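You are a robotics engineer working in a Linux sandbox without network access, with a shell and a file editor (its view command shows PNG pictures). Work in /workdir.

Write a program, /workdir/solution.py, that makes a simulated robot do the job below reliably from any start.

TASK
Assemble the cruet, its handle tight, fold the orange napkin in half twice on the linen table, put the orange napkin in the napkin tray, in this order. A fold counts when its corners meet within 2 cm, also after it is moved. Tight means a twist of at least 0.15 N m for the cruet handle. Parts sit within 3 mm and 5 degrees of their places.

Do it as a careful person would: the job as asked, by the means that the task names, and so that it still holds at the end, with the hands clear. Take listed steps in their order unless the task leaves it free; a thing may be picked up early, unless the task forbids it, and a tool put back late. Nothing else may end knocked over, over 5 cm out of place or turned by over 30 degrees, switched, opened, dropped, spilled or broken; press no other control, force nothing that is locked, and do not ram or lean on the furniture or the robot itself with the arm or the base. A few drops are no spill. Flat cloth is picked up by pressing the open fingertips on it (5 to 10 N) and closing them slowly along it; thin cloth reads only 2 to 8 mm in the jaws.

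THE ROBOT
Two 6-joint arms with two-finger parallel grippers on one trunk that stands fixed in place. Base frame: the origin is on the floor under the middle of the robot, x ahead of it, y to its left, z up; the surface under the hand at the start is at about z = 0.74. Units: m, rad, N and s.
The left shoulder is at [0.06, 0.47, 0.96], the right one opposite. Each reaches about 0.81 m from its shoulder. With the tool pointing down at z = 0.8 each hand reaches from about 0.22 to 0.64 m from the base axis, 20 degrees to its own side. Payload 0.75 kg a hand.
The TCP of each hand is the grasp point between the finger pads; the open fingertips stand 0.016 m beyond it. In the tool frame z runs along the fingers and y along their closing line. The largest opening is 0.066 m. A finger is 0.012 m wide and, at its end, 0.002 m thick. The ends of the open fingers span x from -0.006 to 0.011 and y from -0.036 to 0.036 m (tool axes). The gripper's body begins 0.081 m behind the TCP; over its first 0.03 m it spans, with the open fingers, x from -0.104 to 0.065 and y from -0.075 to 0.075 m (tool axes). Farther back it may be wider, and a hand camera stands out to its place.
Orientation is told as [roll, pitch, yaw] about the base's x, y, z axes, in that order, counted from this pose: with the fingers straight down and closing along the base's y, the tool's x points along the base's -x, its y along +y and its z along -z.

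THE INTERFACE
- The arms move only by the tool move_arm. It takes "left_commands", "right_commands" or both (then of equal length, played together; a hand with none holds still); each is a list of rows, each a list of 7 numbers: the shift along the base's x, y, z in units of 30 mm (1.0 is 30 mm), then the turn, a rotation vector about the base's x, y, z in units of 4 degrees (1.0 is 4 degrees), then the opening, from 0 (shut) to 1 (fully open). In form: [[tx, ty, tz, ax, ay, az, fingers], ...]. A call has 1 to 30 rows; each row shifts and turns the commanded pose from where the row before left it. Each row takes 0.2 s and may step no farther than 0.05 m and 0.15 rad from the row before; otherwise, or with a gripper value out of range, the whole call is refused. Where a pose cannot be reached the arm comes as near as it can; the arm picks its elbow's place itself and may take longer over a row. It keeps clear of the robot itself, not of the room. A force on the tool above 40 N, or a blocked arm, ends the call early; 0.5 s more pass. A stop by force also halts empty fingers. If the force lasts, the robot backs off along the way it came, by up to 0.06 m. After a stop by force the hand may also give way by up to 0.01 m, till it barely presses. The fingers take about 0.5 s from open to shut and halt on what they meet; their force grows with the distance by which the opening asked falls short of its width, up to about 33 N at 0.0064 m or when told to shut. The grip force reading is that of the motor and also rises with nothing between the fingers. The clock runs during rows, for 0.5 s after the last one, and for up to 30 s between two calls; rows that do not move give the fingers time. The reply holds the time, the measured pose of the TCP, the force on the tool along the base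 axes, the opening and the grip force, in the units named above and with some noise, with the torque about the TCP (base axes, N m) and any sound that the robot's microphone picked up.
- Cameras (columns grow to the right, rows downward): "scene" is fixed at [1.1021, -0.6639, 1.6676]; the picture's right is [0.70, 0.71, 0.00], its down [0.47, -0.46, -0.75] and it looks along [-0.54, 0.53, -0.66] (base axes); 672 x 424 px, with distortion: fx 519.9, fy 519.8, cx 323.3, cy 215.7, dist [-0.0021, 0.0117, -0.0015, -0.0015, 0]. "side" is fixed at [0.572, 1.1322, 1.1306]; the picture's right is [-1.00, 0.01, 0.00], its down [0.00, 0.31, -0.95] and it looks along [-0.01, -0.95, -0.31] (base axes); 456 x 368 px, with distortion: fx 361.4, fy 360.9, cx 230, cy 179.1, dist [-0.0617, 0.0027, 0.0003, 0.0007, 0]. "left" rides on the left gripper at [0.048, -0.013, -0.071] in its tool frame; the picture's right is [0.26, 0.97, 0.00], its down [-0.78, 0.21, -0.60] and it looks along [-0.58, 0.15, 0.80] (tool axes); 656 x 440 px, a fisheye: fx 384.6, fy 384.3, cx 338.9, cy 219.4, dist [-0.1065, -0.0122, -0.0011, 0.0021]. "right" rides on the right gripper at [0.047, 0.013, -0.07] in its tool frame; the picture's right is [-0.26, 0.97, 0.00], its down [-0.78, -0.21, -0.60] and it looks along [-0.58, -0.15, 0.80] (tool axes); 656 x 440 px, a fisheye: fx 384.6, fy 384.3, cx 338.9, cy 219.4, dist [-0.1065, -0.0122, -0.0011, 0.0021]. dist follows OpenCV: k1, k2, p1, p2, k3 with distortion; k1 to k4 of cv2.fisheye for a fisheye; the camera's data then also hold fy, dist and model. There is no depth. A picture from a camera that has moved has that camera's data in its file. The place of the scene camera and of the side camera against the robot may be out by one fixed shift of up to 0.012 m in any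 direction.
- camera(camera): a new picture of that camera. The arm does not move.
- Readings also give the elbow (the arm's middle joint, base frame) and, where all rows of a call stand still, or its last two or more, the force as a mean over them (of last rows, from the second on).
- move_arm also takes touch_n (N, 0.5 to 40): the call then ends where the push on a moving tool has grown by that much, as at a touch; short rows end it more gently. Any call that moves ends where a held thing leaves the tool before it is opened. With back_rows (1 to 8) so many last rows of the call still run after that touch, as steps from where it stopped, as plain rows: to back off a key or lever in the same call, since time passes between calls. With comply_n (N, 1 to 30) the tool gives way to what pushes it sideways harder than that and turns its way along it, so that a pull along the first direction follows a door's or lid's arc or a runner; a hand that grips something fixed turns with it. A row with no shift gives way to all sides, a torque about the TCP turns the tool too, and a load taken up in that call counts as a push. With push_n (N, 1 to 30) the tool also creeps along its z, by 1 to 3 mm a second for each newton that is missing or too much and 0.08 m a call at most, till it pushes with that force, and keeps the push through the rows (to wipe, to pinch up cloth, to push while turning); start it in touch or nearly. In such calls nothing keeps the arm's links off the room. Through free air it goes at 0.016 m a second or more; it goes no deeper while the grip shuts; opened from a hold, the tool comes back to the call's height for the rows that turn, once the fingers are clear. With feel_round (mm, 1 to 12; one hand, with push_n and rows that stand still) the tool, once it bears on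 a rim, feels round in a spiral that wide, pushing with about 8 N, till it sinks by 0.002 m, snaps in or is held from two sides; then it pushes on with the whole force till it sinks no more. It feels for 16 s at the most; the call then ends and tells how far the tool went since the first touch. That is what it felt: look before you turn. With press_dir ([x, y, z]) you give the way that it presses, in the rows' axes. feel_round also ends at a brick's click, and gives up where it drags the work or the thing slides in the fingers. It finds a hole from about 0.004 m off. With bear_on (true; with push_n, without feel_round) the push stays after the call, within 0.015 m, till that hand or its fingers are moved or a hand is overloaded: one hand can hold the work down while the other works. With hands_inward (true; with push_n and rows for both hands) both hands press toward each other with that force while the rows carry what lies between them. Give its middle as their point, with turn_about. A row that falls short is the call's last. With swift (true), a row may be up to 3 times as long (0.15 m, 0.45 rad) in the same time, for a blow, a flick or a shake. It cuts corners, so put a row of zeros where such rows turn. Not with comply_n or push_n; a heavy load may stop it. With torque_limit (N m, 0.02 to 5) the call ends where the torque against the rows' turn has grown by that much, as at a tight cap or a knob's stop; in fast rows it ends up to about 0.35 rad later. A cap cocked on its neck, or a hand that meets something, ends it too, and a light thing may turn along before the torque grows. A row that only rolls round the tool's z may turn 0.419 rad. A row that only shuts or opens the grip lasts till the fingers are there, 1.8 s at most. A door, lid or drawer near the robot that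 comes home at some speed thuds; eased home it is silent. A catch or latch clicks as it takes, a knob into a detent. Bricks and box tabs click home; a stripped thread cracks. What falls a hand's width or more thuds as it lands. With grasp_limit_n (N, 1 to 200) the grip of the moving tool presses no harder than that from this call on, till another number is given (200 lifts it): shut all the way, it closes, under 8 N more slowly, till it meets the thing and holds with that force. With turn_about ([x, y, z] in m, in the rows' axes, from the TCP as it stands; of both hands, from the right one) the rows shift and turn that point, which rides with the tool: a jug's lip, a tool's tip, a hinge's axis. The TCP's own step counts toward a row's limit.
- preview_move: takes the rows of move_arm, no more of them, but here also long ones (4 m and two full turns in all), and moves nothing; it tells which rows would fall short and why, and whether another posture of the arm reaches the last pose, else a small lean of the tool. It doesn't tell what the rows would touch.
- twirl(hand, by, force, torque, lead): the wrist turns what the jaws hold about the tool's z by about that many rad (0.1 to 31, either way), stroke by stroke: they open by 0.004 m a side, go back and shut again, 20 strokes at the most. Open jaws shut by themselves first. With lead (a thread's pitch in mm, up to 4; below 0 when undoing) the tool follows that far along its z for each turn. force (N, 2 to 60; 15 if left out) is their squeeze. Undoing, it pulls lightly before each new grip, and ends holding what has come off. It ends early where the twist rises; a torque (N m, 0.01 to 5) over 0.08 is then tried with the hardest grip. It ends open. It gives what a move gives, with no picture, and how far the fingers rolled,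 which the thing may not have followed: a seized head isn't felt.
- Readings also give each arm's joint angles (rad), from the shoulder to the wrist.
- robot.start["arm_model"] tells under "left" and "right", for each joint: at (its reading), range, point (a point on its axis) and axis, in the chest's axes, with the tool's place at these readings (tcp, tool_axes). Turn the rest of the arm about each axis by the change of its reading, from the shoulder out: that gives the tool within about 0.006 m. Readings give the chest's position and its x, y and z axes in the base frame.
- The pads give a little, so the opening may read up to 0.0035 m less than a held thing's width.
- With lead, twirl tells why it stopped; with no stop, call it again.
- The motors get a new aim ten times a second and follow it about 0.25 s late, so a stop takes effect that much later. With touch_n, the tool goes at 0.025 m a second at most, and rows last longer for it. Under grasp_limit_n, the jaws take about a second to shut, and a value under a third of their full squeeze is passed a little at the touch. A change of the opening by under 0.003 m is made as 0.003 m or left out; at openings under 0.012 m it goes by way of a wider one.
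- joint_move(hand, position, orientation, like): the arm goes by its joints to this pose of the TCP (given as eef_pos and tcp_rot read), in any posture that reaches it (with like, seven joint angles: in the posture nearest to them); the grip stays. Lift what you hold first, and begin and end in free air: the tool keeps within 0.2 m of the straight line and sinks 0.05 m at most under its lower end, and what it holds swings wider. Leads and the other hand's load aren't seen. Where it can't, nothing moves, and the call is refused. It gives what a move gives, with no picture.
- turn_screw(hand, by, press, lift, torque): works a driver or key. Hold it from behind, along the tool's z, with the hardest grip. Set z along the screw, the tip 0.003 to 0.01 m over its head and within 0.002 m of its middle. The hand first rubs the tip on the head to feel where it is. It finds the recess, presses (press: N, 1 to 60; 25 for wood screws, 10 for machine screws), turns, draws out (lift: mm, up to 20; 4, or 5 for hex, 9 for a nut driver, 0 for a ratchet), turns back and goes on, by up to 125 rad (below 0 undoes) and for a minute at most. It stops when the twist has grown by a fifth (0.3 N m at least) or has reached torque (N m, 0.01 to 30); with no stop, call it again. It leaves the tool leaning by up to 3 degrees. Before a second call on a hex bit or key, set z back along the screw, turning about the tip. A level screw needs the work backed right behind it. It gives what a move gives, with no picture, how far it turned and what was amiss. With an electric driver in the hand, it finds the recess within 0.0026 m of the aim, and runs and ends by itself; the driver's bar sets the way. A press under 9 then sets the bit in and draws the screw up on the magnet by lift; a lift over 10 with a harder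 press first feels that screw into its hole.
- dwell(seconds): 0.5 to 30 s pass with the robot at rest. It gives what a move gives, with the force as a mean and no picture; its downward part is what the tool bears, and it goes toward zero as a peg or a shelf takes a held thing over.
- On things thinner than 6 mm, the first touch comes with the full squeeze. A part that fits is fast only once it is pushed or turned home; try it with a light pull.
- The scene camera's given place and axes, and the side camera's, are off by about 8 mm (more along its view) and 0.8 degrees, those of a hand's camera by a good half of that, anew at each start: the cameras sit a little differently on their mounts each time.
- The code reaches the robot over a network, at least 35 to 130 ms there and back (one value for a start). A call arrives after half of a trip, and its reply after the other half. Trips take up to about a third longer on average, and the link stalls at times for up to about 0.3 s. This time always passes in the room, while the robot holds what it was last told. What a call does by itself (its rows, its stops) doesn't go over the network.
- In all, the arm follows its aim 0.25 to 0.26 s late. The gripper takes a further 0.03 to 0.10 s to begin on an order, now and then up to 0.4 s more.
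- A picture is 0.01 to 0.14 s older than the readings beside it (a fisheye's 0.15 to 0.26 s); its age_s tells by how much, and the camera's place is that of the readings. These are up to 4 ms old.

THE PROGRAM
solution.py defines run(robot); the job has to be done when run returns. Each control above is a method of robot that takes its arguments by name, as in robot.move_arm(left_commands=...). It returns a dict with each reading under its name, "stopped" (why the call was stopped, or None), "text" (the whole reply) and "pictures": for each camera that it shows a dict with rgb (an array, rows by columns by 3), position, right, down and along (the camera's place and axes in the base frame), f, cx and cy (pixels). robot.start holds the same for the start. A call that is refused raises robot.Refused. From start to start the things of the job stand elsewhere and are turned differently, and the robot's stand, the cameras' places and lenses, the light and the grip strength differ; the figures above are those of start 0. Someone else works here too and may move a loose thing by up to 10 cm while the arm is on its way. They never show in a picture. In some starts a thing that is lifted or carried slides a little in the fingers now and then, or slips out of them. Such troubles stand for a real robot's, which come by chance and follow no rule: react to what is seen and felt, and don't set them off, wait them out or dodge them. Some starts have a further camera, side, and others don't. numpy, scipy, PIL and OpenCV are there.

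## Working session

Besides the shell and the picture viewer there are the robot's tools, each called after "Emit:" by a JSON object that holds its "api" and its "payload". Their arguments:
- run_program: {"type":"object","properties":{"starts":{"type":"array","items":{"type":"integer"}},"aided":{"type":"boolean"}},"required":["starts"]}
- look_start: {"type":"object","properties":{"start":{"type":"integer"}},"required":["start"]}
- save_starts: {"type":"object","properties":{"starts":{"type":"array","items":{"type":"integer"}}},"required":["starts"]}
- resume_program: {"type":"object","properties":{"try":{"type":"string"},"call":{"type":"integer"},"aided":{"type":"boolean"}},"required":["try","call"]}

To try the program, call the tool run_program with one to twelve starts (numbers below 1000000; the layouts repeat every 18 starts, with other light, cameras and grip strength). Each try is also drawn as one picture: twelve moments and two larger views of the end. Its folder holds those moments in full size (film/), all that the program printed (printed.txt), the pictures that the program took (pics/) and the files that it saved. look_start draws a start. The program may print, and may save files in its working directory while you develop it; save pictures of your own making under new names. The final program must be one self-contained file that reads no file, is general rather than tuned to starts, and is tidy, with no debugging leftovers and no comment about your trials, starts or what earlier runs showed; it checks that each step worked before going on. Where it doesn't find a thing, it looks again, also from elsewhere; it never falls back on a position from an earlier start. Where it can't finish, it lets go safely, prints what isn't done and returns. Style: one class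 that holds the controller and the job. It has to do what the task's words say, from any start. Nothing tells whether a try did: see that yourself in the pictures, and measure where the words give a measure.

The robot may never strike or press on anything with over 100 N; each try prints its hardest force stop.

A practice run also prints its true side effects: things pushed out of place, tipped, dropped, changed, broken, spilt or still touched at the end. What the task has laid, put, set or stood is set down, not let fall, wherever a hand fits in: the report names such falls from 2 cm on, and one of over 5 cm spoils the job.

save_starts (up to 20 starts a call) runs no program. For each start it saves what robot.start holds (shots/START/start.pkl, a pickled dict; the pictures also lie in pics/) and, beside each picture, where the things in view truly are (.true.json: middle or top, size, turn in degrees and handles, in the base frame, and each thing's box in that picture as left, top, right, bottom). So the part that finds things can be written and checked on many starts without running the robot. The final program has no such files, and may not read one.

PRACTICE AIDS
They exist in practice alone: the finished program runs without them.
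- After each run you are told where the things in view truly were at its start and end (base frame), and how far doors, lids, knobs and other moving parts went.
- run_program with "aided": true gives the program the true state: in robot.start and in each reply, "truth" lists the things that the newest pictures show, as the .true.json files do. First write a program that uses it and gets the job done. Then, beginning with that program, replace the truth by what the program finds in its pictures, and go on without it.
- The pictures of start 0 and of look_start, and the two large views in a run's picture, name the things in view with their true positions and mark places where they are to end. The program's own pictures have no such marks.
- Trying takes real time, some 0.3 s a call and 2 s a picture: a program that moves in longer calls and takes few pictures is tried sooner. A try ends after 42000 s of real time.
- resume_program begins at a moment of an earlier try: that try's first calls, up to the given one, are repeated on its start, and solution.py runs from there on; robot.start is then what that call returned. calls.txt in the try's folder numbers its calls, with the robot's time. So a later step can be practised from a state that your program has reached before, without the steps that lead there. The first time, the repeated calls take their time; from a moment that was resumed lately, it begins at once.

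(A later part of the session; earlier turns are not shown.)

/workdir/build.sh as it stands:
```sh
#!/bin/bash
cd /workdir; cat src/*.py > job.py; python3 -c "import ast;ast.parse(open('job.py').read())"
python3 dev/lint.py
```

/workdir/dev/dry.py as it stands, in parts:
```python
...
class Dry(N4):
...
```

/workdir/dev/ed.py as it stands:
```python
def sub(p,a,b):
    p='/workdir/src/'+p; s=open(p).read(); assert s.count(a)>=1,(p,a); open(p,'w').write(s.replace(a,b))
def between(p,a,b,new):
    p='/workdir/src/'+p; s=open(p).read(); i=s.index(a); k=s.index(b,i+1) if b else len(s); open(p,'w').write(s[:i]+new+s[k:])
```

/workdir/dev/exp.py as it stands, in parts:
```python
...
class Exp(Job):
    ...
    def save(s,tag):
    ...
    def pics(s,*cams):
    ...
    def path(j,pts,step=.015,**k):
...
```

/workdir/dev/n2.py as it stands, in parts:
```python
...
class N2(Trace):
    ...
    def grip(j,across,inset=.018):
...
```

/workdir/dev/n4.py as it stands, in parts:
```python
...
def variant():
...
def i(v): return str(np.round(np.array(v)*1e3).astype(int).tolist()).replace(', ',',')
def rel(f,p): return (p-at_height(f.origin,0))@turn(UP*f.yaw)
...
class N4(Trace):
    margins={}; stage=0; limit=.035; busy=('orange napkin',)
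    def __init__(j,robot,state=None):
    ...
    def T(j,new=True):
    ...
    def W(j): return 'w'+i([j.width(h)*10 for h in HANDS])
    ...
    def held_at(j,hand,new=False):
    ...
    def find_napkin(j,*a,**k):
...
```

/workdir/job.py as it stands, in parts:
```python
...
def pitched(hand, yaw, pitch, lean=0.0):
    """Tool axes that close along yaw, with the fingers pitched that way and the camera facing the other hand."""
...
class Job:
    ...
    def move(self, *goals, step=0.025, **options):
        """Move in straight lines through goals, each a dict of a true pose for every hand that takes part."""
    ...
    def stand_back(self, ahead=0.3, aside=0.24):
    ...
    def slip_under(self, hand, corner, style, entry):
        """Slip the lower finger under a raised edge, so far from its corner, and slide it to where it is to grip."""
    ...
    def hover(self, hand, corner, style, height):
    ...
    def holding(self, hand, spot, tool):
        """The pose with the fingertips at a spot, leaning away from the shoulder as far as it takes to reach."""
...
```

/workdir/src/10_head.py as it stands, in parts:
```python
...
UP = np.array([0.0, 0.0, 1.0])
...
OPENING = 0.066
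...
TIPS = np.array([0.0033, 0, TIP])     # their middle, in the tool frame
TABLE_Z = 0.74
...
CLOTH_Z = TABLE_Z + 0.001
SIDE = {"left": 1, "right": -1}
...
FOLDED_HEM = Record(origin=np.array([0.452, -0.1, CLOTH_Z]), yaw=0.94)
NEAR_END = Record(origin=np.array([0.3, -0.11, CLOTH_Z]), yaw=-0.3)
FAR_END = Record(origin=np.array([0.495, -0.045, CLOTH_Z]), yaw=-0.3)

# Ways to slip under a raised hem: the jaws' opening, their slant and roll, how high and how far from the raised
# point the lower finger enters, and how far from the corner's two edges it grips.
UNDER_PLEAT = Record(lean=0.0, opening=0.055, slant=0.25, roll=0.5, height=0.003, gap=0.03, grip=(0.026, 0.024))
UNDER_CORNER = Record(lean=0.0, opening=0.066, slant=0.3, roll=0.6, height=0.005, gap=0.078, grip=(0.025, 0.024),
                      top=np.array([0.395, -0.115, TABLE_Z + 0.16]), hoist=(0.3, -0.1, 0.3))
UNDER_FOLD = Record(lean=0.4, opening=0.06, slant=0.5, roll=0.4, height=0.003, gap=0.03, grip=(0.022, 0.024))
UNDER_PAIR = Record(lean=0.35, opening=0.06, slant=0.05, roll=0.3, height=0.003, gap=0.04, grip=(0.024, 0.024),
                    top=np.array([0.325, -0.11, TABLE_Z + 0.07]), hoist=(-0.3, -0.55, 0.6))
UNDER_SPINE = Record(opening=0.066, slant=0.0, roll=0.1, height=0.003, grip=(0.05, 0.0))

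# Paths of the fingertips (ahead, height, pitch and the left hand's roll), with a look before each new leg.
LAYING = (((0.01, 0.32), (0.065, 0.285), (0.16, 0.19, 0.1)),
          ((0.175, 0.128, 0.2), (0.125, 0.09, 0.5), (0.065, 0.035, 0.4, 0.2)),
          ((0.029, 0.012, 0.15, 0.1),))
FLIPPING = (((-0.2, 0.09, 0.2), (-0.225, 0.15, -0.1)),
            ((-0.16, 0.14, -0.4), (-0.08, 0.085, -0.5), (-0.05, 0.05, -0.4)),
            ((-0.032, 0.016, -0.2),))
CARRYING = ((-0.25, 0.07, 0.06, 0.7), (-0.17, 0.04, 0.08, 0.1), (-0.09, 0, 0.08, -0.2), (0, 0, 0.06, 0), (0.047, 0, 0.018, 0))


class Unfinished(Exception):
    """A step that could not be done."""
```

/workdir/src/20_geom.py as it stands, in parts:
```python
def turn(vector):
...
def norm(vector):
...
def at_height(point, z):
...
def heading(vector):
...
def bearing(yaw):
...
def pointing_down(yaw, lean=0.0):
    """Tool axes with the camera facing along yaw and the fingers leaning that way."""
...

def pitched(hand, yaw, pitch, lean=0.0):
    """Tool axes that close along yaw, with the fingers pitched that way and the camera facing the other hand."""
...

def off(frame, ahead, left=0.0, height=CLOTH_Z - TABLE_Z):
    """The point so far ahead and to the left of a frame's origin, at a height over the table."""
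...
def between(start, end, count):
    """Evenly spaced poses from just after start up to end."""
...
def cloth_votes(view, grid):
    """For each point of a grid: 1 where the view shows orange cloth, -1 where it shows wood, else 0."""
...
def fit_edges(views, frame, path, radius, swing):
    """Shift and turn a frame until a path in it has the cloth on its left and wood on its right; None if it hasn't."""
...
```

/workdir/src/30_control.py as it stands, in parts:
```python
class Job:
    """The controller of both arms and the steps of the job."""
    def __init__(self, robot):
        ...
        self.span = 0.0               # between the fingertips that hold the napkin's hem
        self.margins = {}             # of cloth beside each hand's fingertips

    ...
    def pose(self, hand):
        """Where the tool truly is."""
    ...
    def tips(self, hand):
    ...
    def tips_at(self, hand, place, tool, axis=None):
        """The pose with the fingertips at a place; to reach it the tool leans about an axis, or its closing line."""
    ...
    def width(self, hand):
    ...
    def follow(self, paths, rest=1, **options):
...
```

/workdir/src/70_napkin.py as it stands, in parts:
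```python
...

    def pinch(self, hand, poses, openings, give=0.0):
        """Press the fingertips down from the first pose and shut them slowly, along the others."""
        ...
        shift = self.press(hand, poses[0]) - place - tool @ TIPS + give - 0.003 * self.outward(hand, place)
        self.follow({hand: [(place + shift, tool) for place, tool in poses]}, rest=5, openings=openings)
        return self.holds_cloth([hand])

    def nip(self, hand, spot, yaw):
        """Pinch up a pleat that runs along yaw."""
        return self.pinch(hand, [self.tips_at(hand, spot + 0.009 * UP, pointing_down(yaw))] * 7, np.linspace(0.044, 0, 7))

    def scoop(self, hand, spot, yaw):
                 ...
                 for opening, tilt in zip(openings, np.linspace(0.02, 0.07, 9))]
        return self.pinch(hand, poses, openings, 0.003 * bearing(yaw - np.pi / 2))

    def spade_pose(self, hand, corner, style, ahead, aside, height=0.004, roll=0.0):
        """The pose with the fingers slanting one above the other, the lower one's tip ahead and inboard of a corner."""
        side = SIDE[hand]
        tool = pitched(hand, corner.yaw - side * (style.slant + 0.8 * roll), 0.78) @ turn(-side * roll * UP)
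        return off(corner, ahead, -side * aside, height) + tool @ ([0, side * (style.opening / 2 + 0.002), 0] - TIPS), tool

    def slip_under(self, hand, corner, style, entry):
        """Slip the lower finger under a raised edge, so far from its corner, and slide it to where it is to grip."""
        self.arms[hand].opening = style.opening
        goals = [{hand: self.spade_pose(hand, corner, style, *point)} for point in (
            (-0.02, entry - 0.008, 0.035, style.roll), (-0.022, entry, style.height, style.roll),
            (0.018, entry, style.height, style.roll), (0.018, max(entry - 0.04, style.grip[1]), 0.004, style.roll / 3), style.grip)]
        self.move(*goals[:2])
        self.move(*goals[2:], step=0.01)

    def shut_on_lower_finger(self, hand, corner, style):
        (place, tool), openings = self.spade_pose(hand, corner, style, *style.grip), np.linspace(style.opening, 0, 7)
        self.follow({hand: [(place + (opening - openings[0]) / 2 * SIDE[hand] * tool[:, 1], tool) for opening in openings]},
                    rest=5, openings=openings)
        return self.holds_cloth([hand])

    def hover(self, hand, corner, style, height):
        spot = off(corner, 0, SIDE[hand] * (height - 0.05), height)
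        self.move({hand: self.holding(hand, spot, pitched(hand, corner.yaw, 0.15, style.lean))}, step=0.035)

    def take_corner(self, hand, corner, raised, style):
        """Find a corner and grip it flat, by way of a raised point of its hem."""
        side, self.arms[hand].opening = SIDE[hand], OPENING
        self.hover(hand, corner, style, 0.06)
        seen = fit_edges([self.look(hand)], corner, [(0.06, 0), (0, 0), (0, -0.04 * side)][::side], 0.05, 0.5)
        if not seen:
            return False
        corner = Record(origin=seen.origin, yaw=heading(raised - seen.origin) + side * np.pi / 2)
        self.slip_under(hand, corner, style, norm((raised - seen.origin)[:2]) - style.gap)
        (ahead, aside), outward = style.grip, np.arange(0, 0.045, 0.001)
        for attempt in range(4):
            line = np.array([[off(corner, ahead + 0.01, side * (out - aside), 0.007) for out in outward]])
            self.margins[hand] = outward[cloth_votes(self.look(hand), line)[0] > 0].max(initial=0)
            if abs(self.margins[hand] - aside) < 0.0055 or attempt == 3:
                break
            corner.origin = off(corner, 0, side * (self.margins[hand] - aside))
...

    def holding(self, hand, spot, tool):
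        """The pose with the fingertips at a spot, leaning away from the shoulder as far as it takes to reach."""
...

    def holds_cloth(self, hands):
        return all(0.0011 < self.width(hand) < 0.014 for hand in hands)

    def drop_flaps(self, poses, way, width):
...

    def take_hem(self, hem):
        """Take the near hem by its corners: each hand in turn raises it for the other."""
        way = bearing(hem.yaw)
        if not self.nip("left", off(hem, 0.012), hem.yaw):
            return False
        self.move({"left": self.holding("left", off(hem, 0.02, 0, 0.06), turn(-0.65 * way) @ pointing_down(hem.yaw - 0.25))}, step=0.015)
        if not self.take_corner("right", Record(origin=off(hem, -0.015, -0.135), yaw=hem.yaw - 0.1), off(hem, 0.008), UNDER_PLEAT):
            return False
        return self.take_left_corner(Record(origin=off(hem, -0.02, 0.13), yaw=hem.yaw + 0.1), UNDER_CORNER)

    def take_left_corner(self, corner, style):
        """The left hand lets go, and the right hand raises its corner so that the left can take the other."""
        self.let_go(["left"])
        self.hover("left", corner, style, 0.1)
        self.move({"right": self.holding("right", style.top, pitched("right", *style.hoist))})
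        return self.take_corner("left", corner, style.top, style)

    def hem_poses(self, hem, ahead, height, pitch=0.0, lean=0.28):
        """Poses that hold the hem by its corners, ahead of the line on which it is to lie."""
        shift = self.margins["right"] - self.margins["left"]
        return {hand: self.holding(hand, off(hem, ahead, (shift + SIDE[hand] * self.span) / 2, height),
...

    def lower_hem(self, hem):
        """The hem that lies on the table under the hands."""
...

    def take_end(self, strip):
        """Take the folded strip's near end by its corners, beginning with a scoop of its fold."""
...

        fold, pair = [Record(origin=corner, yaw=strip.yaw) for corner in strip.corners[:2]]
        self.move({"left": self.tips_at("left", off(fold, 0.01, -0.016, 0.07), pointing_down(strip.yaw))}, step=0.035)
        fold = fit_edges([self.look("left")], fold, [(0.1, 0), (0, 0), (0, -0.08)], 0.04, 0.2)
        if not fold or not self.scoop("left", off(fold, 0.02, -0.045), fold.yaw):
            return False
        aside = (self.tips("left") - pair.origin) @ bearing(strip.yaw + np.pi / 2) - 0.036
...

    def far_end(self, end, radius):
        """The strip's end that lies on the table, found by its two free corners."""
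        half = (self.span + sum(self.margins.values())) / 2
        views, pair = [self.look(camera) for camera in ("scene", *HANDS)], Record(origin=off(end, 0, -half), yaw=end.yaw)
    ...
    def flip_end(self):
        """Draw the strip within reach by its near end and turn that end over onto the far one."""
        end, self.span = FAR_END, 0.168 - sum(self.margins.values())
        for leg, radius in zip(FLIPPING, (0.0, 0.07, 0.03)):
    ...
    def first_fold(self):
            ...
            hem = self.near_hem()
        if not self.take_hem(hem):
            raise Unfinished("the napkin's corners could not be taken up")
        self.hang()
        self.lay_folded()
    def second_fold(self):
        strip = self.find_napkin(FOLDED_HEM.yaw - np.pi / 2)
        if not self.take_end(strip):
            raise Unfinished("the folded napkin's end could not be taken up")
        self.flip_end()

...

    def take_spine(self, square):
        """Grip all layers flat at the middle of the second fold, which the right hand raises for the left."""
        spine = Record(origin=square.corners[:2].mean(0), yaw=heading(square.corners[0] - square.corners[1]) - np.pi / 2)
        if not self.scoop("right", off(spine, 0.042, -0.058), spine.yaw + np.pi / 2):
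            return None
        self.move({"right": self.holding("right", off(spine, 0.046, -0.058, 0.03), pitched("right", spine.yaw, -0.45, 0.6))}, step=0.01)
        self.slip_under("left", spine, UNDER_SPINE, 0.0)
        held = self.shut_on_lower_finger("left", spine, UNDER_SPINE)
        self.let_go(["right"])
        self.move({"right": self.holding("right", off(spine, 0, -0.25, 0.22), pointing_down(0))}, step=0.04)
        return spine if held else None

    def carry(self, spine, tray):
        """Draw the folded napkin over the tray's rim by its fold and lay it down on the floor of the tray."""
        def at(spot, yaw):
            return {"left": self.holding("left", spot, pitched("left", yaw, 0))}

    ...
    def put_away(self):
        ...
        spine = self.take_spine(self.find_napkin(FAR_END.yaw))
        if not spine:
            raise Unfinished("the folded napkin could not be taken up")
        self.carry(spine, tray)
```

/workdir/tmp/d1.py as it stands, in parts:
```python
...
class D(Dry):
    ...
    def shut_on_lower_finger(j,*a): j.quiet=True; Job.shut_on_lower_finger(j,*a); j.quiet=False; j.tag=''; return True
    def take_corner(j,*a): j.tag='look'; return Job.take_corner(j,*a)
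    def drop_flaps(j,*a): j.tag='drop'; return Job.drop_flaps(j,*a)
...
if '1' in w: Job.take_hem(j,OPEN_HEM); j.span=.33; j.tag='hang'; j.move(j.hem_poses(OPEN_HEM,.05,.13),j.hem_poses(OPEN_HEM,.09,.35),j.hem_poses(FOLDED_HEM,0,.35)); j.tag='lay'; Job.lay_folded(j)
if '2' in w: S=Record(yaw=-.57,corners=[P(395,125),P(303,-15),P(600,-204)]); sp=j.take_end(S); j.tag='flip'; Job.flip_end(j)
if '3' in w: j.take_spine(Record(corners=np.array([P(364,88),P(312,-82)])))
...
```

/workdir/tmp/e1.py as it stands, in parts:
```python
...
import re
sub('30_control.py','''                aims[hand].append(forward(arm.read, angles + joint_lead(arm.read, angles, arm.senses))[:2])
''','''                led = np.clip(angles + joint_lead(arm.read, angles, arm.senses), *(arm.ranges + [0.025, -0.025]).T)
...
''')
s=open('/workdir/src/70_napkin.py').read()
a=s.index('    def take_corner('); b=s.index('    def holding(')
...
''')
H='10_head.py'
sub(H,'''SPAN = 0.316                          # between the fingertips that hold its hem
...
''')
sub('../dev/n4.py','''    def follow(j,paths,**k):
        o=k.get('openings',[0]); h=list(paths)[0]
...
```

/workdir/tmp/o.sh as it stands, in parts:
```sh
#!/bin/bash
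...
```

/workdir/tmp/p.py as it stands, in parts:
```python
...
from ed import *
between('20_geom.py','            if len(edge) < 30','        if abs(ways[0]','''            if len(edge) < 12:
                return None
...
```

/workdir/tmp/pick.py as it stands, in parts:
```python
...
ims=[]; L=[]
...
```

```bash
cd /workdir
cat > tmp/d4.py <<'E'
import sys; sys.path[:0]=['/workdir/dev']
from dry import *
j=Dry(); P=lambda x,y:np.array([x,y,741])/1e3
for f,p,yaw in ((P(412,144),P(312,0),-.62),):
  fold=Record(origin=f,yaw=yaw); pair=Record(origin=p,yaw=yaw)
  for slant,roll in ((.5,.3),(.6,.2),(.7,.1),(.8,0)):
    st=Record(lean=.3,opening=.06,slant=slant,roll=roll,height=.003,grip=(.024,.024))
    j.quiet=True; j.q={h:j.arms[h].read.rest.copy() for h in HANDS}; j.stand_back()
    j.move({'right':j.holding('right',off(pair,.03,.03,.045),pitched('right',yaw,-.3,.6))})
    j.hover('left',fold,st,.06); j.quiet=False; j.tag=f'{slant} {roll}'
    j.slip_under('left',fold,st,.06)
E
python3 tmp/d4.py; python3 tmp/pick.py 3 .6 105:96,104,118 104:101,109,123
```

```text
0.5 0.3 l q5  0.44 lim -0.61(j5) over   0 x 248 z  36 tray   6 cruet 351 gap  69 [ 1.9  0.5 -3.7] 
0.5 0.3 l q5  0.33 lim -0.89(j5) over   0 x 256 z  36 tray   6 cruet 321 gap  62 [ 2.   0.3 -3.9] 
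0.6 0.2 l q5  0.44 lim -0.70(j5) over   0 x 244 z  38 tray   8 cruet 351 gap  71 [ 1.8  0.5 -3.8] 
0.6 0.2 l q5  0.40 lim -0.78(j5) over   0 x 252 z  38 tray   8 cruet 320 gap  61 [ 1.8  0.4 -3.8] 
0.7 0.1 l q5  0.45 lim -0.80(j5) over   0 x 242 z  40 tray  10 cruet 351 gap  71 [ 1.8  0.5 -3.9] 
0.7 0.1 l q5  0.46 lim -0.75(j5) over   0 x 250 z  40 tray  10 cruet 320 gap  62 [ 1.7  0.5 -3.8] 
0.8 0   l q5  0.45 lim -0.90(j5) over   0 x 240 z  42 tray  12 cruet 352 gap  71 [ 1.8  0.5 -4. ] 
0.8 0   l q5  0.48 lim -0.85(j5) over   0 x 249 z  42 tray  12 cruet 321 gap  64 [ 1.5  0.5 -3.7] 
```

View /workdir/tmp/m.png

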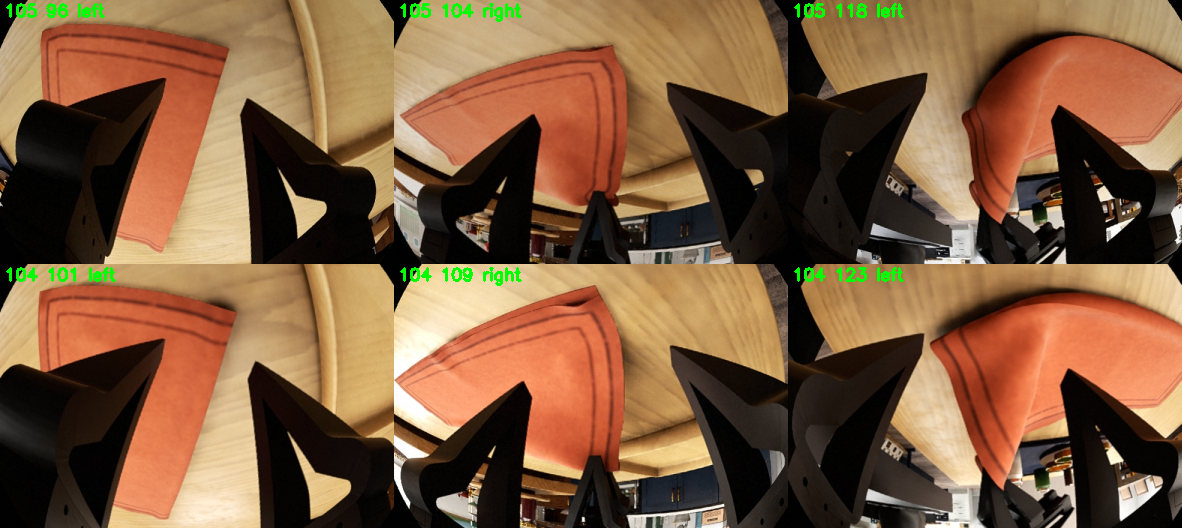

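```bash
cd /workdir && cp src/70_napkin.py tmp/70_v105.py && cat > tmp/e.py <<'E'
import sys; sys.path[:0]=['/workdir/dev']
from ed import *
between('70_napkin.py','    def spade_pose(','    def holding(','''    def spade_pose(self, hand, corner, style, ahead, aside, height=0.004, roll=0.0):
        """The pose with the fingers slanting one above the other, the lower one's tip ahead and inboard of a corner."""
        side = SIDE[hand]
        tool = pitched(hand, corner.yaw - side * (style.slant + 0.8 * roll), style.pitch, 0.0, style.spin - side * roll)
        return off(corner, ahead, -side * aside, height) + (style.opening / 2 + 0.002) * upper_side(tool) - tool @ TIPS, tool

    def slip_under(self, hand, corner, style, entry):
        """Slip the lower finger under a raised edge, so far from its corner."""
        self.arms[hand].opening = style.opening
        goals = [{hand: self.spade_pose(hand, corner, style, *point, style.roll)} for point in (
            (-0.02, entry - 0.008, 0.035), (-0.022, entry, style.height), (0.018, entry, style.height))]
        self.move(*goals[:2])
        self.move(goals[2], step=0.01)

    def grip_corner(self, hand, corner, style, entry):
        """Slide the lower finger along the edge until the corner is beside it, and grip there."""
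        (ahead, aside), outward, side = style.grip, np.arange(0, 0.045, 0.001), SIDE[hand]
        self.move(*[{hand: self.spade_pose(hand, corner, style, *point)} for point in (
            (0.018, max(entry - 0.04, aside), 0.004, style.roll / 3), style.grip)], step=0.01)
        for attempt in range(4):
            line = np.array([[off(corner, ahead + 0.01, side * (out - aside), 0.007) for out in outward]])
            margin = outward[cloth_votes(self.look(hand), line)[0] > 0].max(initial=0)
            if abs(margin - aside) < 0.0055 or attempt == 3:
                break
            corner.origin = off(corner, 0, side * (margin - aside))
            self.move({hand: self.spade_pose(hand, corner, style, ahead, aside)}, step=0.005)
        self.grips[hand] = Record(margin=margin, spin=style.spin)
        return self.shut_on_lower_finger(hand, corner, style)

    def shut_on_lower_finger(self, hand, corner, style):
        (place, tool), openings = self.spade_pose(hand, corner, style, *style.grip), np.linspace(style.opening, 0, 7)
        self.follow({hand: [(place + (opening - openings[0]) / 2 * upper_side(tool), tool) for opening in openings]},
                    rest=5, openings=openings)
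        return self.holds_cloth([hand])

    def hover(self, hand, corner, style, height):
        spot = off(corner, 0, SIDE[hand] * (height - 0.05), height)
        self.move({hand: self.holding(hand, spot, pitched(hand, corner.yaw, 0.15, style.lean, style.spin))}, step=0.035)

    def reach_corner(self, hand, corner, raised, style):
        """Find a corner and slip under its hem near a raised point; returns the corner and how far from it that is."""
        side, self.arms[hand].opening = SIDE[hand], OPENING
        self.hover(hand, corner, style, 0.06)
        seen = fit_edges([self.look(hand)], corner, [(0.06, 0), (0, 0), (0, -0.04 * side)][::side], 0.05, 0.5)
        if not seen:
            raise Missed("a corner of the napkin is not where it should be")
        corner = Record(origin=seen.origin, yaw=heading(raised - seen.origin) + side * np.pi / 2)
        entry = norm((raised - seen.origin)[:2]) - style.gap
        self.slip_under(hand, corner, style, entry)
        return corner, style, entry

''')
between('70_napkin.py','    def take_hem(','    def lower_hem(','''    def take_hem(self, hem):
        """Take the near hem by its corners: each hand in turn raises it for the other."""
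        self.nip("left", off(hem, 0.012), hem.yaw)
        tool = turn(-0.65 * bearing(hem.yaw)) @ pointing_down(hem.yaw - 0.25)
        self.move({"left": self.holding("left", off(hem, 0.02, 0, 0.06), tool)}, step=0.015)
        corner = Record(origin=off(hem, -0.015, -0.135), yaw=hem.yaw - 0.1)
        self.grip_corner("right", *self.reach_corner("right", corner, off(hem, 0.008), UNDER_PLEAT))
        self.let_go(["left"])
        corner = Record(origin=off(hem, -0.02, 0.13), yaw=hem.yaw + 0.1)
        self.hover("left", corner, UNDER_CORNER, 0.1)
        self.move({"right": self.holding("right", RAISED_CORNER, pitched("right", 0.3, -0.1, 0.3))})
        self.grip_corner("left", *self.reach_corner("left", corner, RAISED_CORNER, UNDER_CORNER))

    def hem_poses(self, hem, ahead, height, pitch=0.0, lean=0.28):
        """Poses that hold the hem by its corners, ahead of the line on which it is to lie."""
        shift = self.grips["right"].margin - self.grips["left"].margin
        return {hand: self.holding(hand, off(hem, ahead, (shift + SIDE[hand] * self.span) / 2, height),
                                   pitched(hand, hem.yaw, pitch, lean, grip.spin)) for hand, grip in self.grips.items()}

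''')
between('70_napkin.py','    def take_end(','    def far_end(','''    def fold_corner(self, fold):
        """The corner of the strip's near end that lies on its fold, seen from close by."""
        self.move({"left": self.tips_at("left", off(fold, 0.01, -0.016, 0.07), pointing_down(fold.yaw))}, step=0.035)
        seen = fit_edges([self.look("left")], fold, [(0.1, 0), (0, 0), (0, -0.08)], 0.04, 0.2)
        if not seen:
            raise Missed("the napkin's fold is not where it should be")
        return seen

    def take_pair(self, fold, pair):
        """The left hand scoops up the fold and raises the strip's end until the right is under its two open corners."""
        def raising(inward, height):
            spot = at_height(scooped - inward * across, TABLE_Z + height)
            return {"left": self.holding("left", spot, turn(-0.55 * bearing(fold.yaw)) @ pointing_down(fold.yaw))}

        self.scoop("left", off(fold, 0.02, -0.045), fold.yaw)
        scooped, across = self.tips("left"), bearing(fold.yaw + np.pi / 2)
        self.move(raising(0.036, 0.066), step=0.015)
        under = self.reach_corner("right", pair, scooped - 0.036 * across - 0.018 * bearing(fold.yaw), UNDER_FOLD)
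        self.move(raising(0.004, 0.022), step=0.01)
        self.grip_corner("right", *under)
        self.drop_flaps(raising(0.002, 0.012), across, 0.055)

    def take_fold(self, fold, pair):
        """The right hand raises the strip's end until the left is under it, and lays it down for the left to grip."""
        fold, low = self.fold_corner(fold), {"right": self.pose("right")}
        self.hover("left", fold, UNDER_PAIR, 0.07)
        self.move({"right": self.holding("right", off(pair, *HOIST[0]), pitched("right", pair.yaw, *HOIST[1]))}, step=0.012)
        self.slip_under("left", fold, UNDER_PAIR, UNDER_PAIR.gap)
        self.move(low, step=0.01)
        self.grip_corner("left", fold, UNDER_PAIR, UNDER_PAIR.gap)

''')
sub('70_napkin.py','half = (self.span + sum(self.margins.values())) / 2','half = STRIP / 2')
sub('70_napkin.py','0.168 - sum(self.margins.values())','STRIP - sum(grip.margin for grip in self.grips.values())')
sub('70_napkin.py','''        if not self.take_hem(hem):
            raise Unfinished("the napkin's corners could not be taken up")
''','''        self.take_hem(hem)
''')
sub('70_napkin.py','''        if not self.take_end(strip):
            raise Unfinished("the folded napkin's end could not be taken up")
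''','''        fold, pair = [Record(origin=corner, yaw=strip.yaw) for corner in strip.corners[:2]]
        fold = self.fold_corner(fold)
        self.take_pair(fold, pair)
        self.take_fold(fold, pair)
''')
sub('70_napkin.py','''rest=5, openings=openings)
        return self.holds_cloth([hand])

    def nip''','''rest=5, openings=openings)
        self.check_hold([hand])

    def nip''')
sub('70_napkin.py','''        return self.holds_cloth([hand])
''','''        self.check_hold([hand])
''')
sub('70_napkin.py','''    def holds_cloth(self, hands):
        return all(0.0011 < self.width(hand) < 0.014 for hand in hands)
''','''    def check_hold(self, hands):
        if not all(0.0011 < self.width(hand) < 0.014 for hand in hands):
            raise Missed("the napkin is not in the fingers")
''')
sub('70_napkin.py','return self.pinch(hand, [self','self.pinch(hand, [self')
sub('70_napkin.py','return self.pinch(hand, poses','self.pinch(hand, poses')
between('70_napkin.py','''
    def take_spine(''','    def carry(','''    def take_spine(self, square):
        """Grip all layers flat at the middle of the second fold, which the right hand raises for the left."""
        spine = Record(origin=square.corners[:2].mean(0), yaw=heading(square.corners[0] - square.corners[1]) - np.pi / 2)
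        self.scoop("right", off(spine, 0.042, -0.058), spine.yaw + np.pi / 2)
        self.move({"right": self.holding("right", off(spine, 0.046, -0.058, 0.03), pitched("right", spine.yaw, -0.45, 0.6))}, step=0.01)
        self.slip_under("left", spine, UNDER_SPINE, 0.0)
        self.move({"left": self.spade_pose("left", spine, UNDER_SPINE, *UNDER_SPINE.grip)}, step=0.01)
        self.shut_on_lower_finger("left", spine, UNDER_SPINE)
        self.let_go(["right"])
        self.move({"right": self.holding("right", off(spine, 0, -0.25, 0.22), pointing_down(0))}, step=0.04)
        return spine

''')
sub('70_napkin.py','pitched("left", yaw, 0))}','pitched("left", yaw - UNDER_SPINE.slant, 0))}')
sub('70_napkin.py','''        if not spine:
            raise Unfinished("the folded napkin could not be taken up")
''','')
sub('30_control.py',"self.margins = {}             # of cloth beside each hand's fingertips","self.grips = {}               # how each hand holds its corner")
between('20_geom.py','def pitched(','def off(','''def pitched(hand, yaw, pitch, lean=0.0, spin=0.0):
    """Tool axes that close along yaw, with the fingers pitched that way and leaning toward the other hand.

    The camera faces the other hand too, unless the tool is spun about the fingers."""
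    return turn(-pitch * bearing(yaw + np.pi / 2)) @ pointing_down(yaw - SIDE[hand] * np.pi / 2, lean) @ turn(spin * UP)


def upper_side(tool):
    """The way from the lower finger to the upper one."""
    return tool[:, 1] * np.sign(tool[2, 1])


''')
between('10_head.py','NEAR_END =','# Paths of the fingertips','''FAR_END = Record(origin=np.array([0.495, -0.045, CLOTH_Z]), yaw=-0.3)
RAISED_CORNER = np.array([0.395, -0.115, TABLE_Z + 0.16])
STRIP = 0.168
HOIST = [(0.028, 0.03, 0.05), (0.3, 0.6)]


def under(slant, roll, gap=0.0, opening=0.06, height=0.003, grip=(0.025, 0.024), lean=0.0, pitch=0.78, spin=0.0):
    """A way to slip the lower finger under a raised hem.

    slant, roll: of the hand as it enters; gap: how far from the raised point; height: of the lower finger's tip;
    grip: how far from the corner's two edges; lean: of the hand as it looks; pitch, spin: of the tool."""
    return Record(**locals())


UNDER_PLEAT = under(0.25, 0.5, gap=0.03, opening=0.055)
UNDER_CORNER = under(0.3, 0.6, gap=0.078, opening=OPENING, height=0.005)
UNDER_FOLD = under(0.5, 0.4, gap=0.03, grip=(0.022, 0.024), lean=0.4)
UNDER_PAIR = under(0.6, 0.2, gap=0.07, grip=(0.022, 0.026), lean=0.35, pitch=0.72, spin=np.pi)
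UNDER_SPINE = under(-0.15, 0.1, opening=OPENING, grip=(0.05, 0.0))

''')
sub('10_head.py','''    """A step that could not be done."""
''','''    """A step that could not be done."""


class Missed(Unfinished):
    """A try at the napkin that failed and may be made again."""
''')
sub('../dev/n4.py','margins={}; stage','grips={}; stage')
between('../dev/n4.py','    def pinch(','    def take_hem(','''    def check_hold(j,hands):
        print(f'[{j.robot.n}] hold',j.W(),*[j.held_at(h,k==0) for k,h in enumerate(hands)]); super().check_hold(hands)
    def shut_on_lower_finger(j,h,corner,style):
        C=j.T(False)[0]; Q=rel(corner,C)
        print(f'[{j.robot.n}] margin',i(j.grips[h].margin),'moved',i(rel(corner,j.frame.origin)[1]),'tip',i(rel(corner,j.tips(h)-UP*.74-(j.width(h)/2+.002)*upper_side(j.pose(h)[1]))),*[f'{k}'+i(Q[k]) for k in range(4) if norm(Q[k])<.07]); return super().shut_on_lower_finger(h,corner,style)
    def take_fold(j,*a):
        j.args=a; j.save('pair'); super().take_fold(*a)
''')
sub('../tmp/d1.py','def holds_cloth','def check_hold')
sub('../tmp/d1.py',"def take_corner(j,*a): j.tag='look'; return Job.take_corner(j,*a)","def reach_corner(j,*a): j.tag='look'; return Job.reach_corner(j,*a)")
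sub('../tmp/d1.py',"S=Record(yaw=-.57,corners=[P(395,125),P(303,-15),P(600,-204)]); sp=j.take_end(S);","A=Record(yaw=-.62,origin=P(412,144)),Record(yaw=-.62,origin=P(312,0)); j.take_pair(*A); j.tag='fold'; Job.take_fold(j,*A);")
E
python3 tmp/e.py && ./build.sh && python3 tmp/d1.py 23
```

```text
pinch   l q5  0.99 lim  0.43(j1) over   0 x 234 z 102 tray  75 cruet 266 gap 229 [0.1 1.  0.1] 
tent    l q5  0.99 lim  0.45(j1) over   0 x 338 z 104 tray  77 cruet 269 gap 230 [ 0.6  1.1 -0.3] 
look    r q5  0.59 lim  0.65(j1) over   0 x 187 z 121 tray 207 cruet 185 gap  30 [-0.4  0.6  0.5] 
slip    r q5  0.63 lim  0.29(j1) over   0 x 189 z  35 tray 103 cruet 223 gap  19 [-1.   0.8  0.6] 
slip    r q5  0.75 lim  0.30(j1) over   0 x 218 z  35 tray 102 cruet 243 gap  19 [-1.1  0.8  0.6] 
shut    l q5  1.04 lim  0.41(j1) over   0 x 351 z  65 tray  35 cruet 287 gap  20 [ 0.6  1.  -0.4] 
shut    r q5  0.80 lim  0.30(j1) over   0 x 218 z  37 tray 100 cruet 243 gap  35 [-0.9  1.   0.4] 
drop    l q5  1.03 lim  0.39(j1) over   0 x 367 z  55 tray  25 cruet 304 gap  70 [ 0.6  1.1 -0.4] 
drop    l q5  1.09 lim  0.43(j1) over   0 x 387 z  75 tray  45 cruet 334 gap  98 [ 0.6  1.2 -0.3] 
fold    l q5  1.10 lim  0.57(j1) over   0 x 341 z 155 tray  88 cruet 300 gap  53 [-0.   1.1  0.2] 
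fold    l q5  0.88 lim  0.57(j1) over   0 x 347 z 120 tray  55 cruet 311 gap  57 [0.5 0.9 1.2] 
fold    r q5  0.45 lim  0.32(j1) over   0 x 202 z  30 tray 106 cruet 201 gap  93 [-1.   0.4  0.9] 
slip    l q5  0.41 lim  0.64(j1) over   0 x 282 z  43 tray  13 cruet 344 gap  35 [ 1.7  0.4 -0.4] 
slip    l q5  0.41 lim  0.56(j1) over   0 x 290 z  43 tray  13 cruet 313 gap  41 [ 1.4  0.4 -0.2] 
shut    r q5  0.53 lim  0.26(j1) over   0 x 200 z  22 tray  99 cruet 209 gap   5 [-1.   1.   0.4] 
shut    l q5  0.36 lim  0.57(j1) over   0 x 318 z  44 tray  16 cruet 320 gap  15 [ 1.6  0.4 -0.4] 
flip    r q5  0.35 lim  0.33(j1) over   0 x 172 z  33 tray 113 cruet 198 gap  33 [ 0.3  0.6 -0.4] 
flip    l q5  0.32 lim  0.61(j1) over   0 x 236 z  37 tray   7 cruet 350 gap  33 [0.6 1.  1.8] 
flip    r q5  0.64 lim  0.48(j1) over   0 x 190 z  87 tray 272 cruet  50 gap  63 [ 0.8  1.  -1.1] 
flip    l q5  1.05 lim  0.09(j1) over   0 x 257 z  65 tray  57 cruet 270 gap  63 [0.6 1.4 1.8] 
flip    r q5  0.72 lim  0.46(j1) over   0 x 368 z  67 tray 277 cruet  40 gap  67 [ 0.7  0.7 -1.1] 
flip    l q5  1.29 lim  0.03(j1) over   0 x 426 z  43 tray  43 cruet 256 gap  67 [0.6 1.3 1.8] 
drop    r q5  0.72 lim  0.44(j1) over   0 x 368 z  67 tray 277 cruet  30 gap  67 [ 0.7  0.8 -1.1] 
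drop    l q5  1.19 lim  0.03(j1) over   0 x 429 z  40 tray  43 cruet 256 gap  67 [0.6 1.2 1.7] 
drop    r q5  0.80 lim  0.43(j1) over   0 x 397 z  76 tray 289 cruet  28 gap  77 [ 0.6  0.9 -1. ] 
drop    l q5  1.14 lim  0.05(j1) over   0 x 445 z  41 tray  45 cruet 263 gap  77 [0.6 1.3 1.7] 
pinch   r q5  0.91 lim  0.44(j1) over   0 x 250 z 102 tray 172 cruet  84 gap  47 [-0.1  1.  -0.3] 
tent    r q5  0.70 lim  0.48(j1) over   0 x 277 z  53 tray 185 cruet  66 gap  68 [ 1.1  0.8 -1.3] 
slip    l q5  0.33 lim -2.07(j3) over   0 x 196 z  42 tray  66 cruet 245 gap  48 [5.1 0.7 0.5] 
slip    l q5  0.69 lim -2.06(j3) over   0 x 203 z  42 tray 137 cruet 212 gap  17 [5.1 0.7 0.4] 
shut    l q5  0.70 lim -2.17(j3) over   0 x 241 z  43 tray 141 cruet 179 gap  -3 [5.2 0.8 0.2] 
        r q5  0.77 lim  0.55(j1) over   0 x 303 z  58 tray 266 cruet  66 gap  16 [ 1.   0.9 -1.1] 
        r q5  0.76 lim  0.79(j1) over   0 x 203 z 147 tray 293 cruet  96 gap  36 [0.  1.3 0.8] 
carry   l q5  0.37 lim -2.00(j3) over   0 x 218 z -32 tray   0 cruet 204 gap 170 [3.1 1.2 0.4] 
drop    l q5  2.44 lim -0.27(j1) over   0 x 285 z -143 tray   0 cruet 565 gap 588 [3.  2.5 0.3] 
drop    l q5  2.50 lim -0.64(j4) over   0 x 299 z -140 tray   0 cruet 565 gap 592 [2.9 2.8 0.2] 
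```

```bash
cd /workdir && cat > tmp/e.py <<'E'
import sys; sys.path[:0]=['/workdir/dev']
from ed import *
between('70_napkin.py','        fold, low = self.fold_corner','    def far_end(','''        def raising(height, pitch):
            return {"right": self.holding("right", off(pair, 0.026, 0.024, height), pitched("right", pair.yaw, pitch, 0.6))}

        fold = self.fold_corner(fold)
        self.hover("left", fold, UNDER_PAIR, 0.07)
        self.move(raising(*HOIST), step=0.012)
        self.slip_under("left", fold, UNDER_PAIR, UNDER_PAIR.gap)
        self.move(raising(0.018, 0.5), step=0.01)
        self.grip_corner("left", fold, UNDER_PAIR, UNDER_PAIR.gap)

''')
sub('70_napkin.py','''across, 0.055)
''','''across, 0.055)
        return under[0]
''')
sub('70_napkin.py','''        self.take_pair(fold, pair)
        self.take_fold(fold, pair)''','''        self.take_fold(fold, self.take_pair(fold, pair))''')
sub('10_head.py','HOIST = [(0.028, 0.03, 0.05), (0.3, 0.6)]','HOIST = [0.05, 0.3]')
sub('10_head.py','gap=0.07,','gap=0.06,')
E
python3 tmp/e.py && ./build.sh && TAG="slip shut" python3 tmp/d1.py 2 | tail -4; python3 tmp/d1.py 3
cat > solution.py <<'E'
import sys; sys.path[:0]=['/workdir/dev']
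from n4 import *
class X(N4):
    def slip_under(j,h,c,s,e):
        if s is UNDER_PAIR: j.pics('left','scene')
        super().slip_under(h,c,s,e)
        if s is UNDER_PAIR: j.pics('left')
def run(robot):
    v=variant(); j=X(robot,['104*/fold1','105*/fold1'][v]); HOIST[:]=[(.05,.3),(.045,-.1)][v]
    try: j.second_fold(); j.find_napkin(-.3)
    except Unfinished as e: print(e)
E
echo 0 > tmp/variant
```

```text
slip    l q5  0.43 lim  0.64(j1) over   0 x 288 z  43 tray  13 cruet 350 gap  51 [ 1.6  0.4 -0.4] 
slip    l q5  0.43 lim  0.57(j1) over   0 x 295 z  43 tray  13 cruet 320 gap  55 [ 1.4  0.4 -0.2] 
shut    r q5  0.48 lim  0.46(j1) over   0 x 203 z  37 tray 158 cruet 204 gap  39 [-1.3  0.6  1.2] 
shut    l q5  0.36 lim  0.57(j1) over   0 x 323 z  44 tray  15 cruet 325 gap  44 [ 1.6  0.4 -0.4] 
pinch   r q5  0.96 lim  0.44(j1) over   0 x 224 z 102 tray 172 cruet 146 gap 152 [-0.1  1.  -0.3] 
tent    r q5  0.70 lim  0.48(j1) over   0 x 277 z  53 tray 185 cruet  66 gap 199 [ 1.1  0.8 -1.3] 
slip    l q5  0.71 lim  0.48(j1) over   0 x 196 z  42 tray 137 cruet 245 gap  48 [-1.2  0.7  0.5] 
slip    l q5  0.69 lim  0.42(j1) over   0 x 203 z  42 tray 137 cruet 212 gap  17 [-1.2  0.7  0.4] 
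shut    l q5  0.70 lim  0.34(j1) over   0 x 241 z  43 tray 141 cruet 179 gap  -3 [-1.1  0.8  0.2] 
        r q5  0.77 lim  0.55(j1) over   0 x 303 z  58 tray 266 cruet  66 gap  16 [ 1.   0.9 -1.1] 
        r q5  0.76 lim  0.79(j1) over   0 x 203 z 147 tray 293 cruet  96 gap  36 [0.  1.3 0.8] 
carry   l q5  0.73 lim  0.16(j1) over   0 x 245 z  37 tray   0 cruet 152 gap 143 [-0.   0.7 -2.7] 
drop    l q5  0.72 lim  0.28(j5) over   0 x 332 z 115 tray   0 cruet 539 gap 498 [-0.   0.7 -2.8] 
drop    l q5  0.73 lim  0.25(j5) over   0 x 332 z 120 tray   0 cruet 569 gap 504 [-0.   0.9 -2.8] 
```

Emit:
{"api": "resume_program", "payload": {"try": "104_start7", "call": 95, "aided": true}}

```text
start 7: the program ran to its end; ended at 214 s after 59 calls; force stops 0; side effects: none; picture: runs/106_start7/film.png
truly, at the start (base frame, m): salt pot middle [0.355, -0.272, 0.775], turned -90.0 degrees; pepper pot middle [0.355, -0.342, 0.775], turned -90.0 degrees; oregano pot middle [0.433, -0.45, 0.775], turned -90.0 degrees; mustard pot middle [0.352, -0.418, 0.775], turned -90.0 degrees; cruet column middle [0.5, -0.45, 0.771], turned -90.0 degrees; cruet handle middle [0.55, -0.42, 0.764], turned -90.0 degrees; orange napkin middle [0.495, 0.005, 0.741], its own corners [[0.323, 0.189, 0.741], [0.314, -0.167, 0.741], [0.665, -0.175, 0.741], [0.675, 0.172, 0.741]], 98% lying open; linen table top [0.545, -0.02, 0.74], turned -90.0 degrees; napkin tray top [0.445, 0.32, 0.745], turned -90.0 degrees; cruet stand middle [0.489, -0.324, 0.783], turned -90.0 degrees; cruet tray middle [0.445, -0.36, 0.746], turned -90.0 degrees; napkin tray middle [0.445, 0.32, 0.755], turned -90.0 degrees
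truly, at the end (base frame, m): salt pot middle [0.355, -0.272, 0.775], turned -90.0 degrees; pepper pot middle [0.355, -0.342, 0.775], turned -90.0 degrees; oregano pot middle [0.433, -0.45, 0.775], turned -90.0 degrees; mustard pot middle [0.352, -0.418, 0.775], turned -90.0 degrees; cruet column middle [0.5, -0.45, 0.771], turned -90.0 degrees; cruet handle middle [0.55, -0.42, 0.764], turned -90.0 degrees; orange napkin middle [0.433, -0.041, 0.744], its own corners [[0.493, -0.142, 0.745], [0.471, -0.151, 0.741], [0.478, -0.152, 0.741], [0.473, -0.148, 0.742]], 26% lying open; linen table top [0.545, -0.02, 0.74], turned -90.0 degrees; napkin tray top [0.443, 0.32, 0.745], turned -91.0 degrees; napkin tray middle [0.443, 0.32, 0.755], turned -91.0 degrees; cruet tray middle [0.445, -0.36, 0.746], turned -90.0 degrees; cruet stand middle [0.489, -0.324, 0.783], turned -90.0 degrees
```

Emit:
{"api": "resume_program", "payload": {"try": "105_start1", "call": 90, "aided": true}}

```text
start 1: the program ran to its end; ended at 231 s after 62 calls; force stops 0; side effects: none; picture: runs/107_start1/film.png
truly, at the start (base frame, m): salt pot middle [0.355, -0.272, 0.775], turned -90.0 degrees; pepper pot middle [0.355, -0.342, 0.775], turned -90.0 degrees; oregano pot middle [0.433, -0.45, 0.775], turned -90.0 degrees; mustard pot middle [0.352, -0.418, 0.775], turned -90.0 degrees; cruet column middle [0.5, -0.45, 0.771], turned -90.0 degrees; cruet handle middle [0.55, -0.42, 0.764], turned -90.0 degrees; orange napkin middle [0.421, -0.033, 0.741], its own corners [[0.259, 0.16, 0.741], [0.232, -0.195, 0.741], [0.582, -0.221, 0.741], [0.609, 0.124, 0.741]], 98% lying open; linen table top [0.545, -0.02, 0.74], turned -90.0 degrees; napkin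 tray top [0.445, 0.32, 0.745], turned -90.0 degrees; cruet tray middle [0.445, -0.36, 0.746], turned -90.0 degrees; cruet stand middle [0.489, -0.324, 0.783], turned -90.0 degrees; napkin tray middle [0.445, 0.32, 0.755], turned -90.0 degrees
truly, at the end (base frame, m): salt pot middle [0.355, -0.272, 0.775], turned -90.0 degrees; pepper pot middle [0.355, -0.342, 0.775], turned -90.0 degrees; oregano pot middle [0.433, -0.45, 0.775], turned -90.0 degrees; mustard pot middle [0.352, -0.418, 0.775], turned -90.0 degrees; cruet column middle [0.5, -0.45, 0.771], turned -90.0 degrees; cruet handle middle [0.55, -0.42, 0.764], turned -90.0 degrees; orange napkin middle [0.423, -0.034, 0.744], its own corners [[0.493, -0.122, 0.743], [0.471, -0.144, 0.741], [0.482, -0.142, 0.741], [0.48, -0.134, 0.743]], 26% lying open; linen table top [0.545, -0.02, 0.74], turned -90.0 degrees; napkin tray top [0.445, 0.32, 0.745], turned -90.0 degrees; napkin tray middle [0.445, 0.32, 0.755], turned -90.0 degrees; cruet tray middle [0.445, -0.36, 0.746], turned -90.0 degrees; cruet stand middle [0.489, -0.324, 0.783], turned -90.0 degrees
```

```bash
cd /workdir && tmp/o.sh 106 107
```

```text
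== runs/106_start7 pair@121 held2@137 fold2@150
[99] found [[398,138],[310,-4],[602,-196],[700,-48]] size [366,182] yaw -0.59 fill 0.96 err [4,2]
[101] fit 1.00 moved [-3,5] 30 true
[107] hold w[80,399] l 
[111] fit 1.19 moved [-7,-22] 100 true 0[1,6] 3[2,0]
[116] margin 21 moved 0 tip [21,23,5] 0[4,18,26] 3[13,5,25]
[117] hold w[80,19] r 0[-11,-1,-32] 3[7,1,-29]
[119] drop w[80,19] l  at[36,144,22]
[123] fit 0.82 moved [-11,-25] 60 true
[135] margin 31 moved 0 tip [20,-27,3]
[136] hold w[19,19] l 
[141] fit 0.83 moved [19,-21] -70 true 1[-8,0] 2[0,2]
[145] fit 1.31 moved [-1,1] 30 true 1[-9,-2] 2[-1,0]
[147] drop w[19,19] r 0[-11,1,-30] 3[4,1,-29] at[-33,19,15] l  at[-35,138,13]
[150] ## fold2 3-2[-6,2] 0-2[11,14] 1-2[-7,-1] z [5,1,1,2] gap 24 top 24
[154] found [[380,68],[316,-100],[478,-150],[544,6]] size [198,193] yaw -0.36 fill 0.89 err [2]
== runs/107_start1 pair@115 held2@135 fold2@148
[94] found [[410,142],[314,0],[598,-200],[714,-78]] size [381,192] yaw -0.63 fill 0.88 err [4,6]
[96] fit 1.00 moved [0,5] 10 true
[101] hold w[48,394] l 
[105] fit 1.06 moved [-8,-9] 100 true 0[4,5] 3[7,0]
[110] margin 19 moved 0 tip [23,24,4] 0[11,9,27] 3[16,6,24]
[111] hold w[44,20] r 0[6,-2,-31] 3[10,-1,-27]
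[113] drop w[44,20] l  at[37,135,20]
[117] fit 0.57 moved [-8,-26] -20 true
[133] margin 19 moved 0 tip [23,-25,2]
[134] hold w[17,20] l 0[46,-42,-4] 3[47,-41,-2]
[139] fit 1.08 moved [12,-14] 0 true 1[-8,-5] 2[3,1]
[143] fit 1.34 moved [0,-1] 6 true 1[-6,-3] 2[4,2]
[145] drop w[17,20] r 0[-9,-4,-29] 3[3,-4,-33] at[-40,28,21] l  at[-41,130,18]
[148] ## fold2 3-2[-4,7] 0-2[5,22] 1-2[-10,-5] z [3,1,1,3] gap 31 top 23
[152] found [[342,72],[318,-104],[480,-138],[530,18]] size [203,188] yaw -0.28 fill 0.92 err [4]
```

```bash
cd /workdir; grep -n "camera" runs/106_start7/calls.txt | awk -F'[: ]+' '{printf "%s ", $0}' | sed 's/camera//g' | tail -c 900; python3 tmp/pick.py 3 .6 106:111,116,123,126,130,135 107:110,117,120
```

```text
  18:18 14.6 s  20:20 17.3 s  21:21 17.6 s  22:22 17.7 s  24:24 21.0 s  25:25 21.3 s  26:26 21.4 s  28:28 23.9 s  29:29 24.2 s  30:30 24.3 s  32:32 28.4 s  33:33 28.5 s  34:34 28.6 s  49:49 57.7 s  50:50 57.8 s  51:51 57.8 s  59:59 75.0 s  62:62 81.0 s  64:64 84.0 s  70:70 94.9 s  73:73 102.2 s  75:75 105.2 s  82:82 119.3 s  84:84 124.5 s  85:85 124.6 s  86:86 124.7 s  88:88 129.5 s  89:89 129.6 s  90:90 129.6 s  92:92 131.4 s  95:95 135.6 s  97:97 139.5 s  98:98 139.6 s  99:99 139.6 s  101:101 142.0 s  108:108 153.1 s  111:111 157.7 s  116:116 165.8 s  118:118 168.9 s  119:119 168.9 s  123:123 175.0 s  126:126 181.0 s  127:127 181.1 s  130:130 185.4 s  133:133 188.8 s  135:135 190.1 s  137:137 193.1 s  139:139 197.0 s  140:140 197.0 s  141:141 197.1 s  143:143 202.5 s  144:144 202.5 s  145:145 202.6 s  147:147 204.1 s  150:150 208.5 s  152:152 213.4 s  153:153 213.4 s  154:154 213.5 s  
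```

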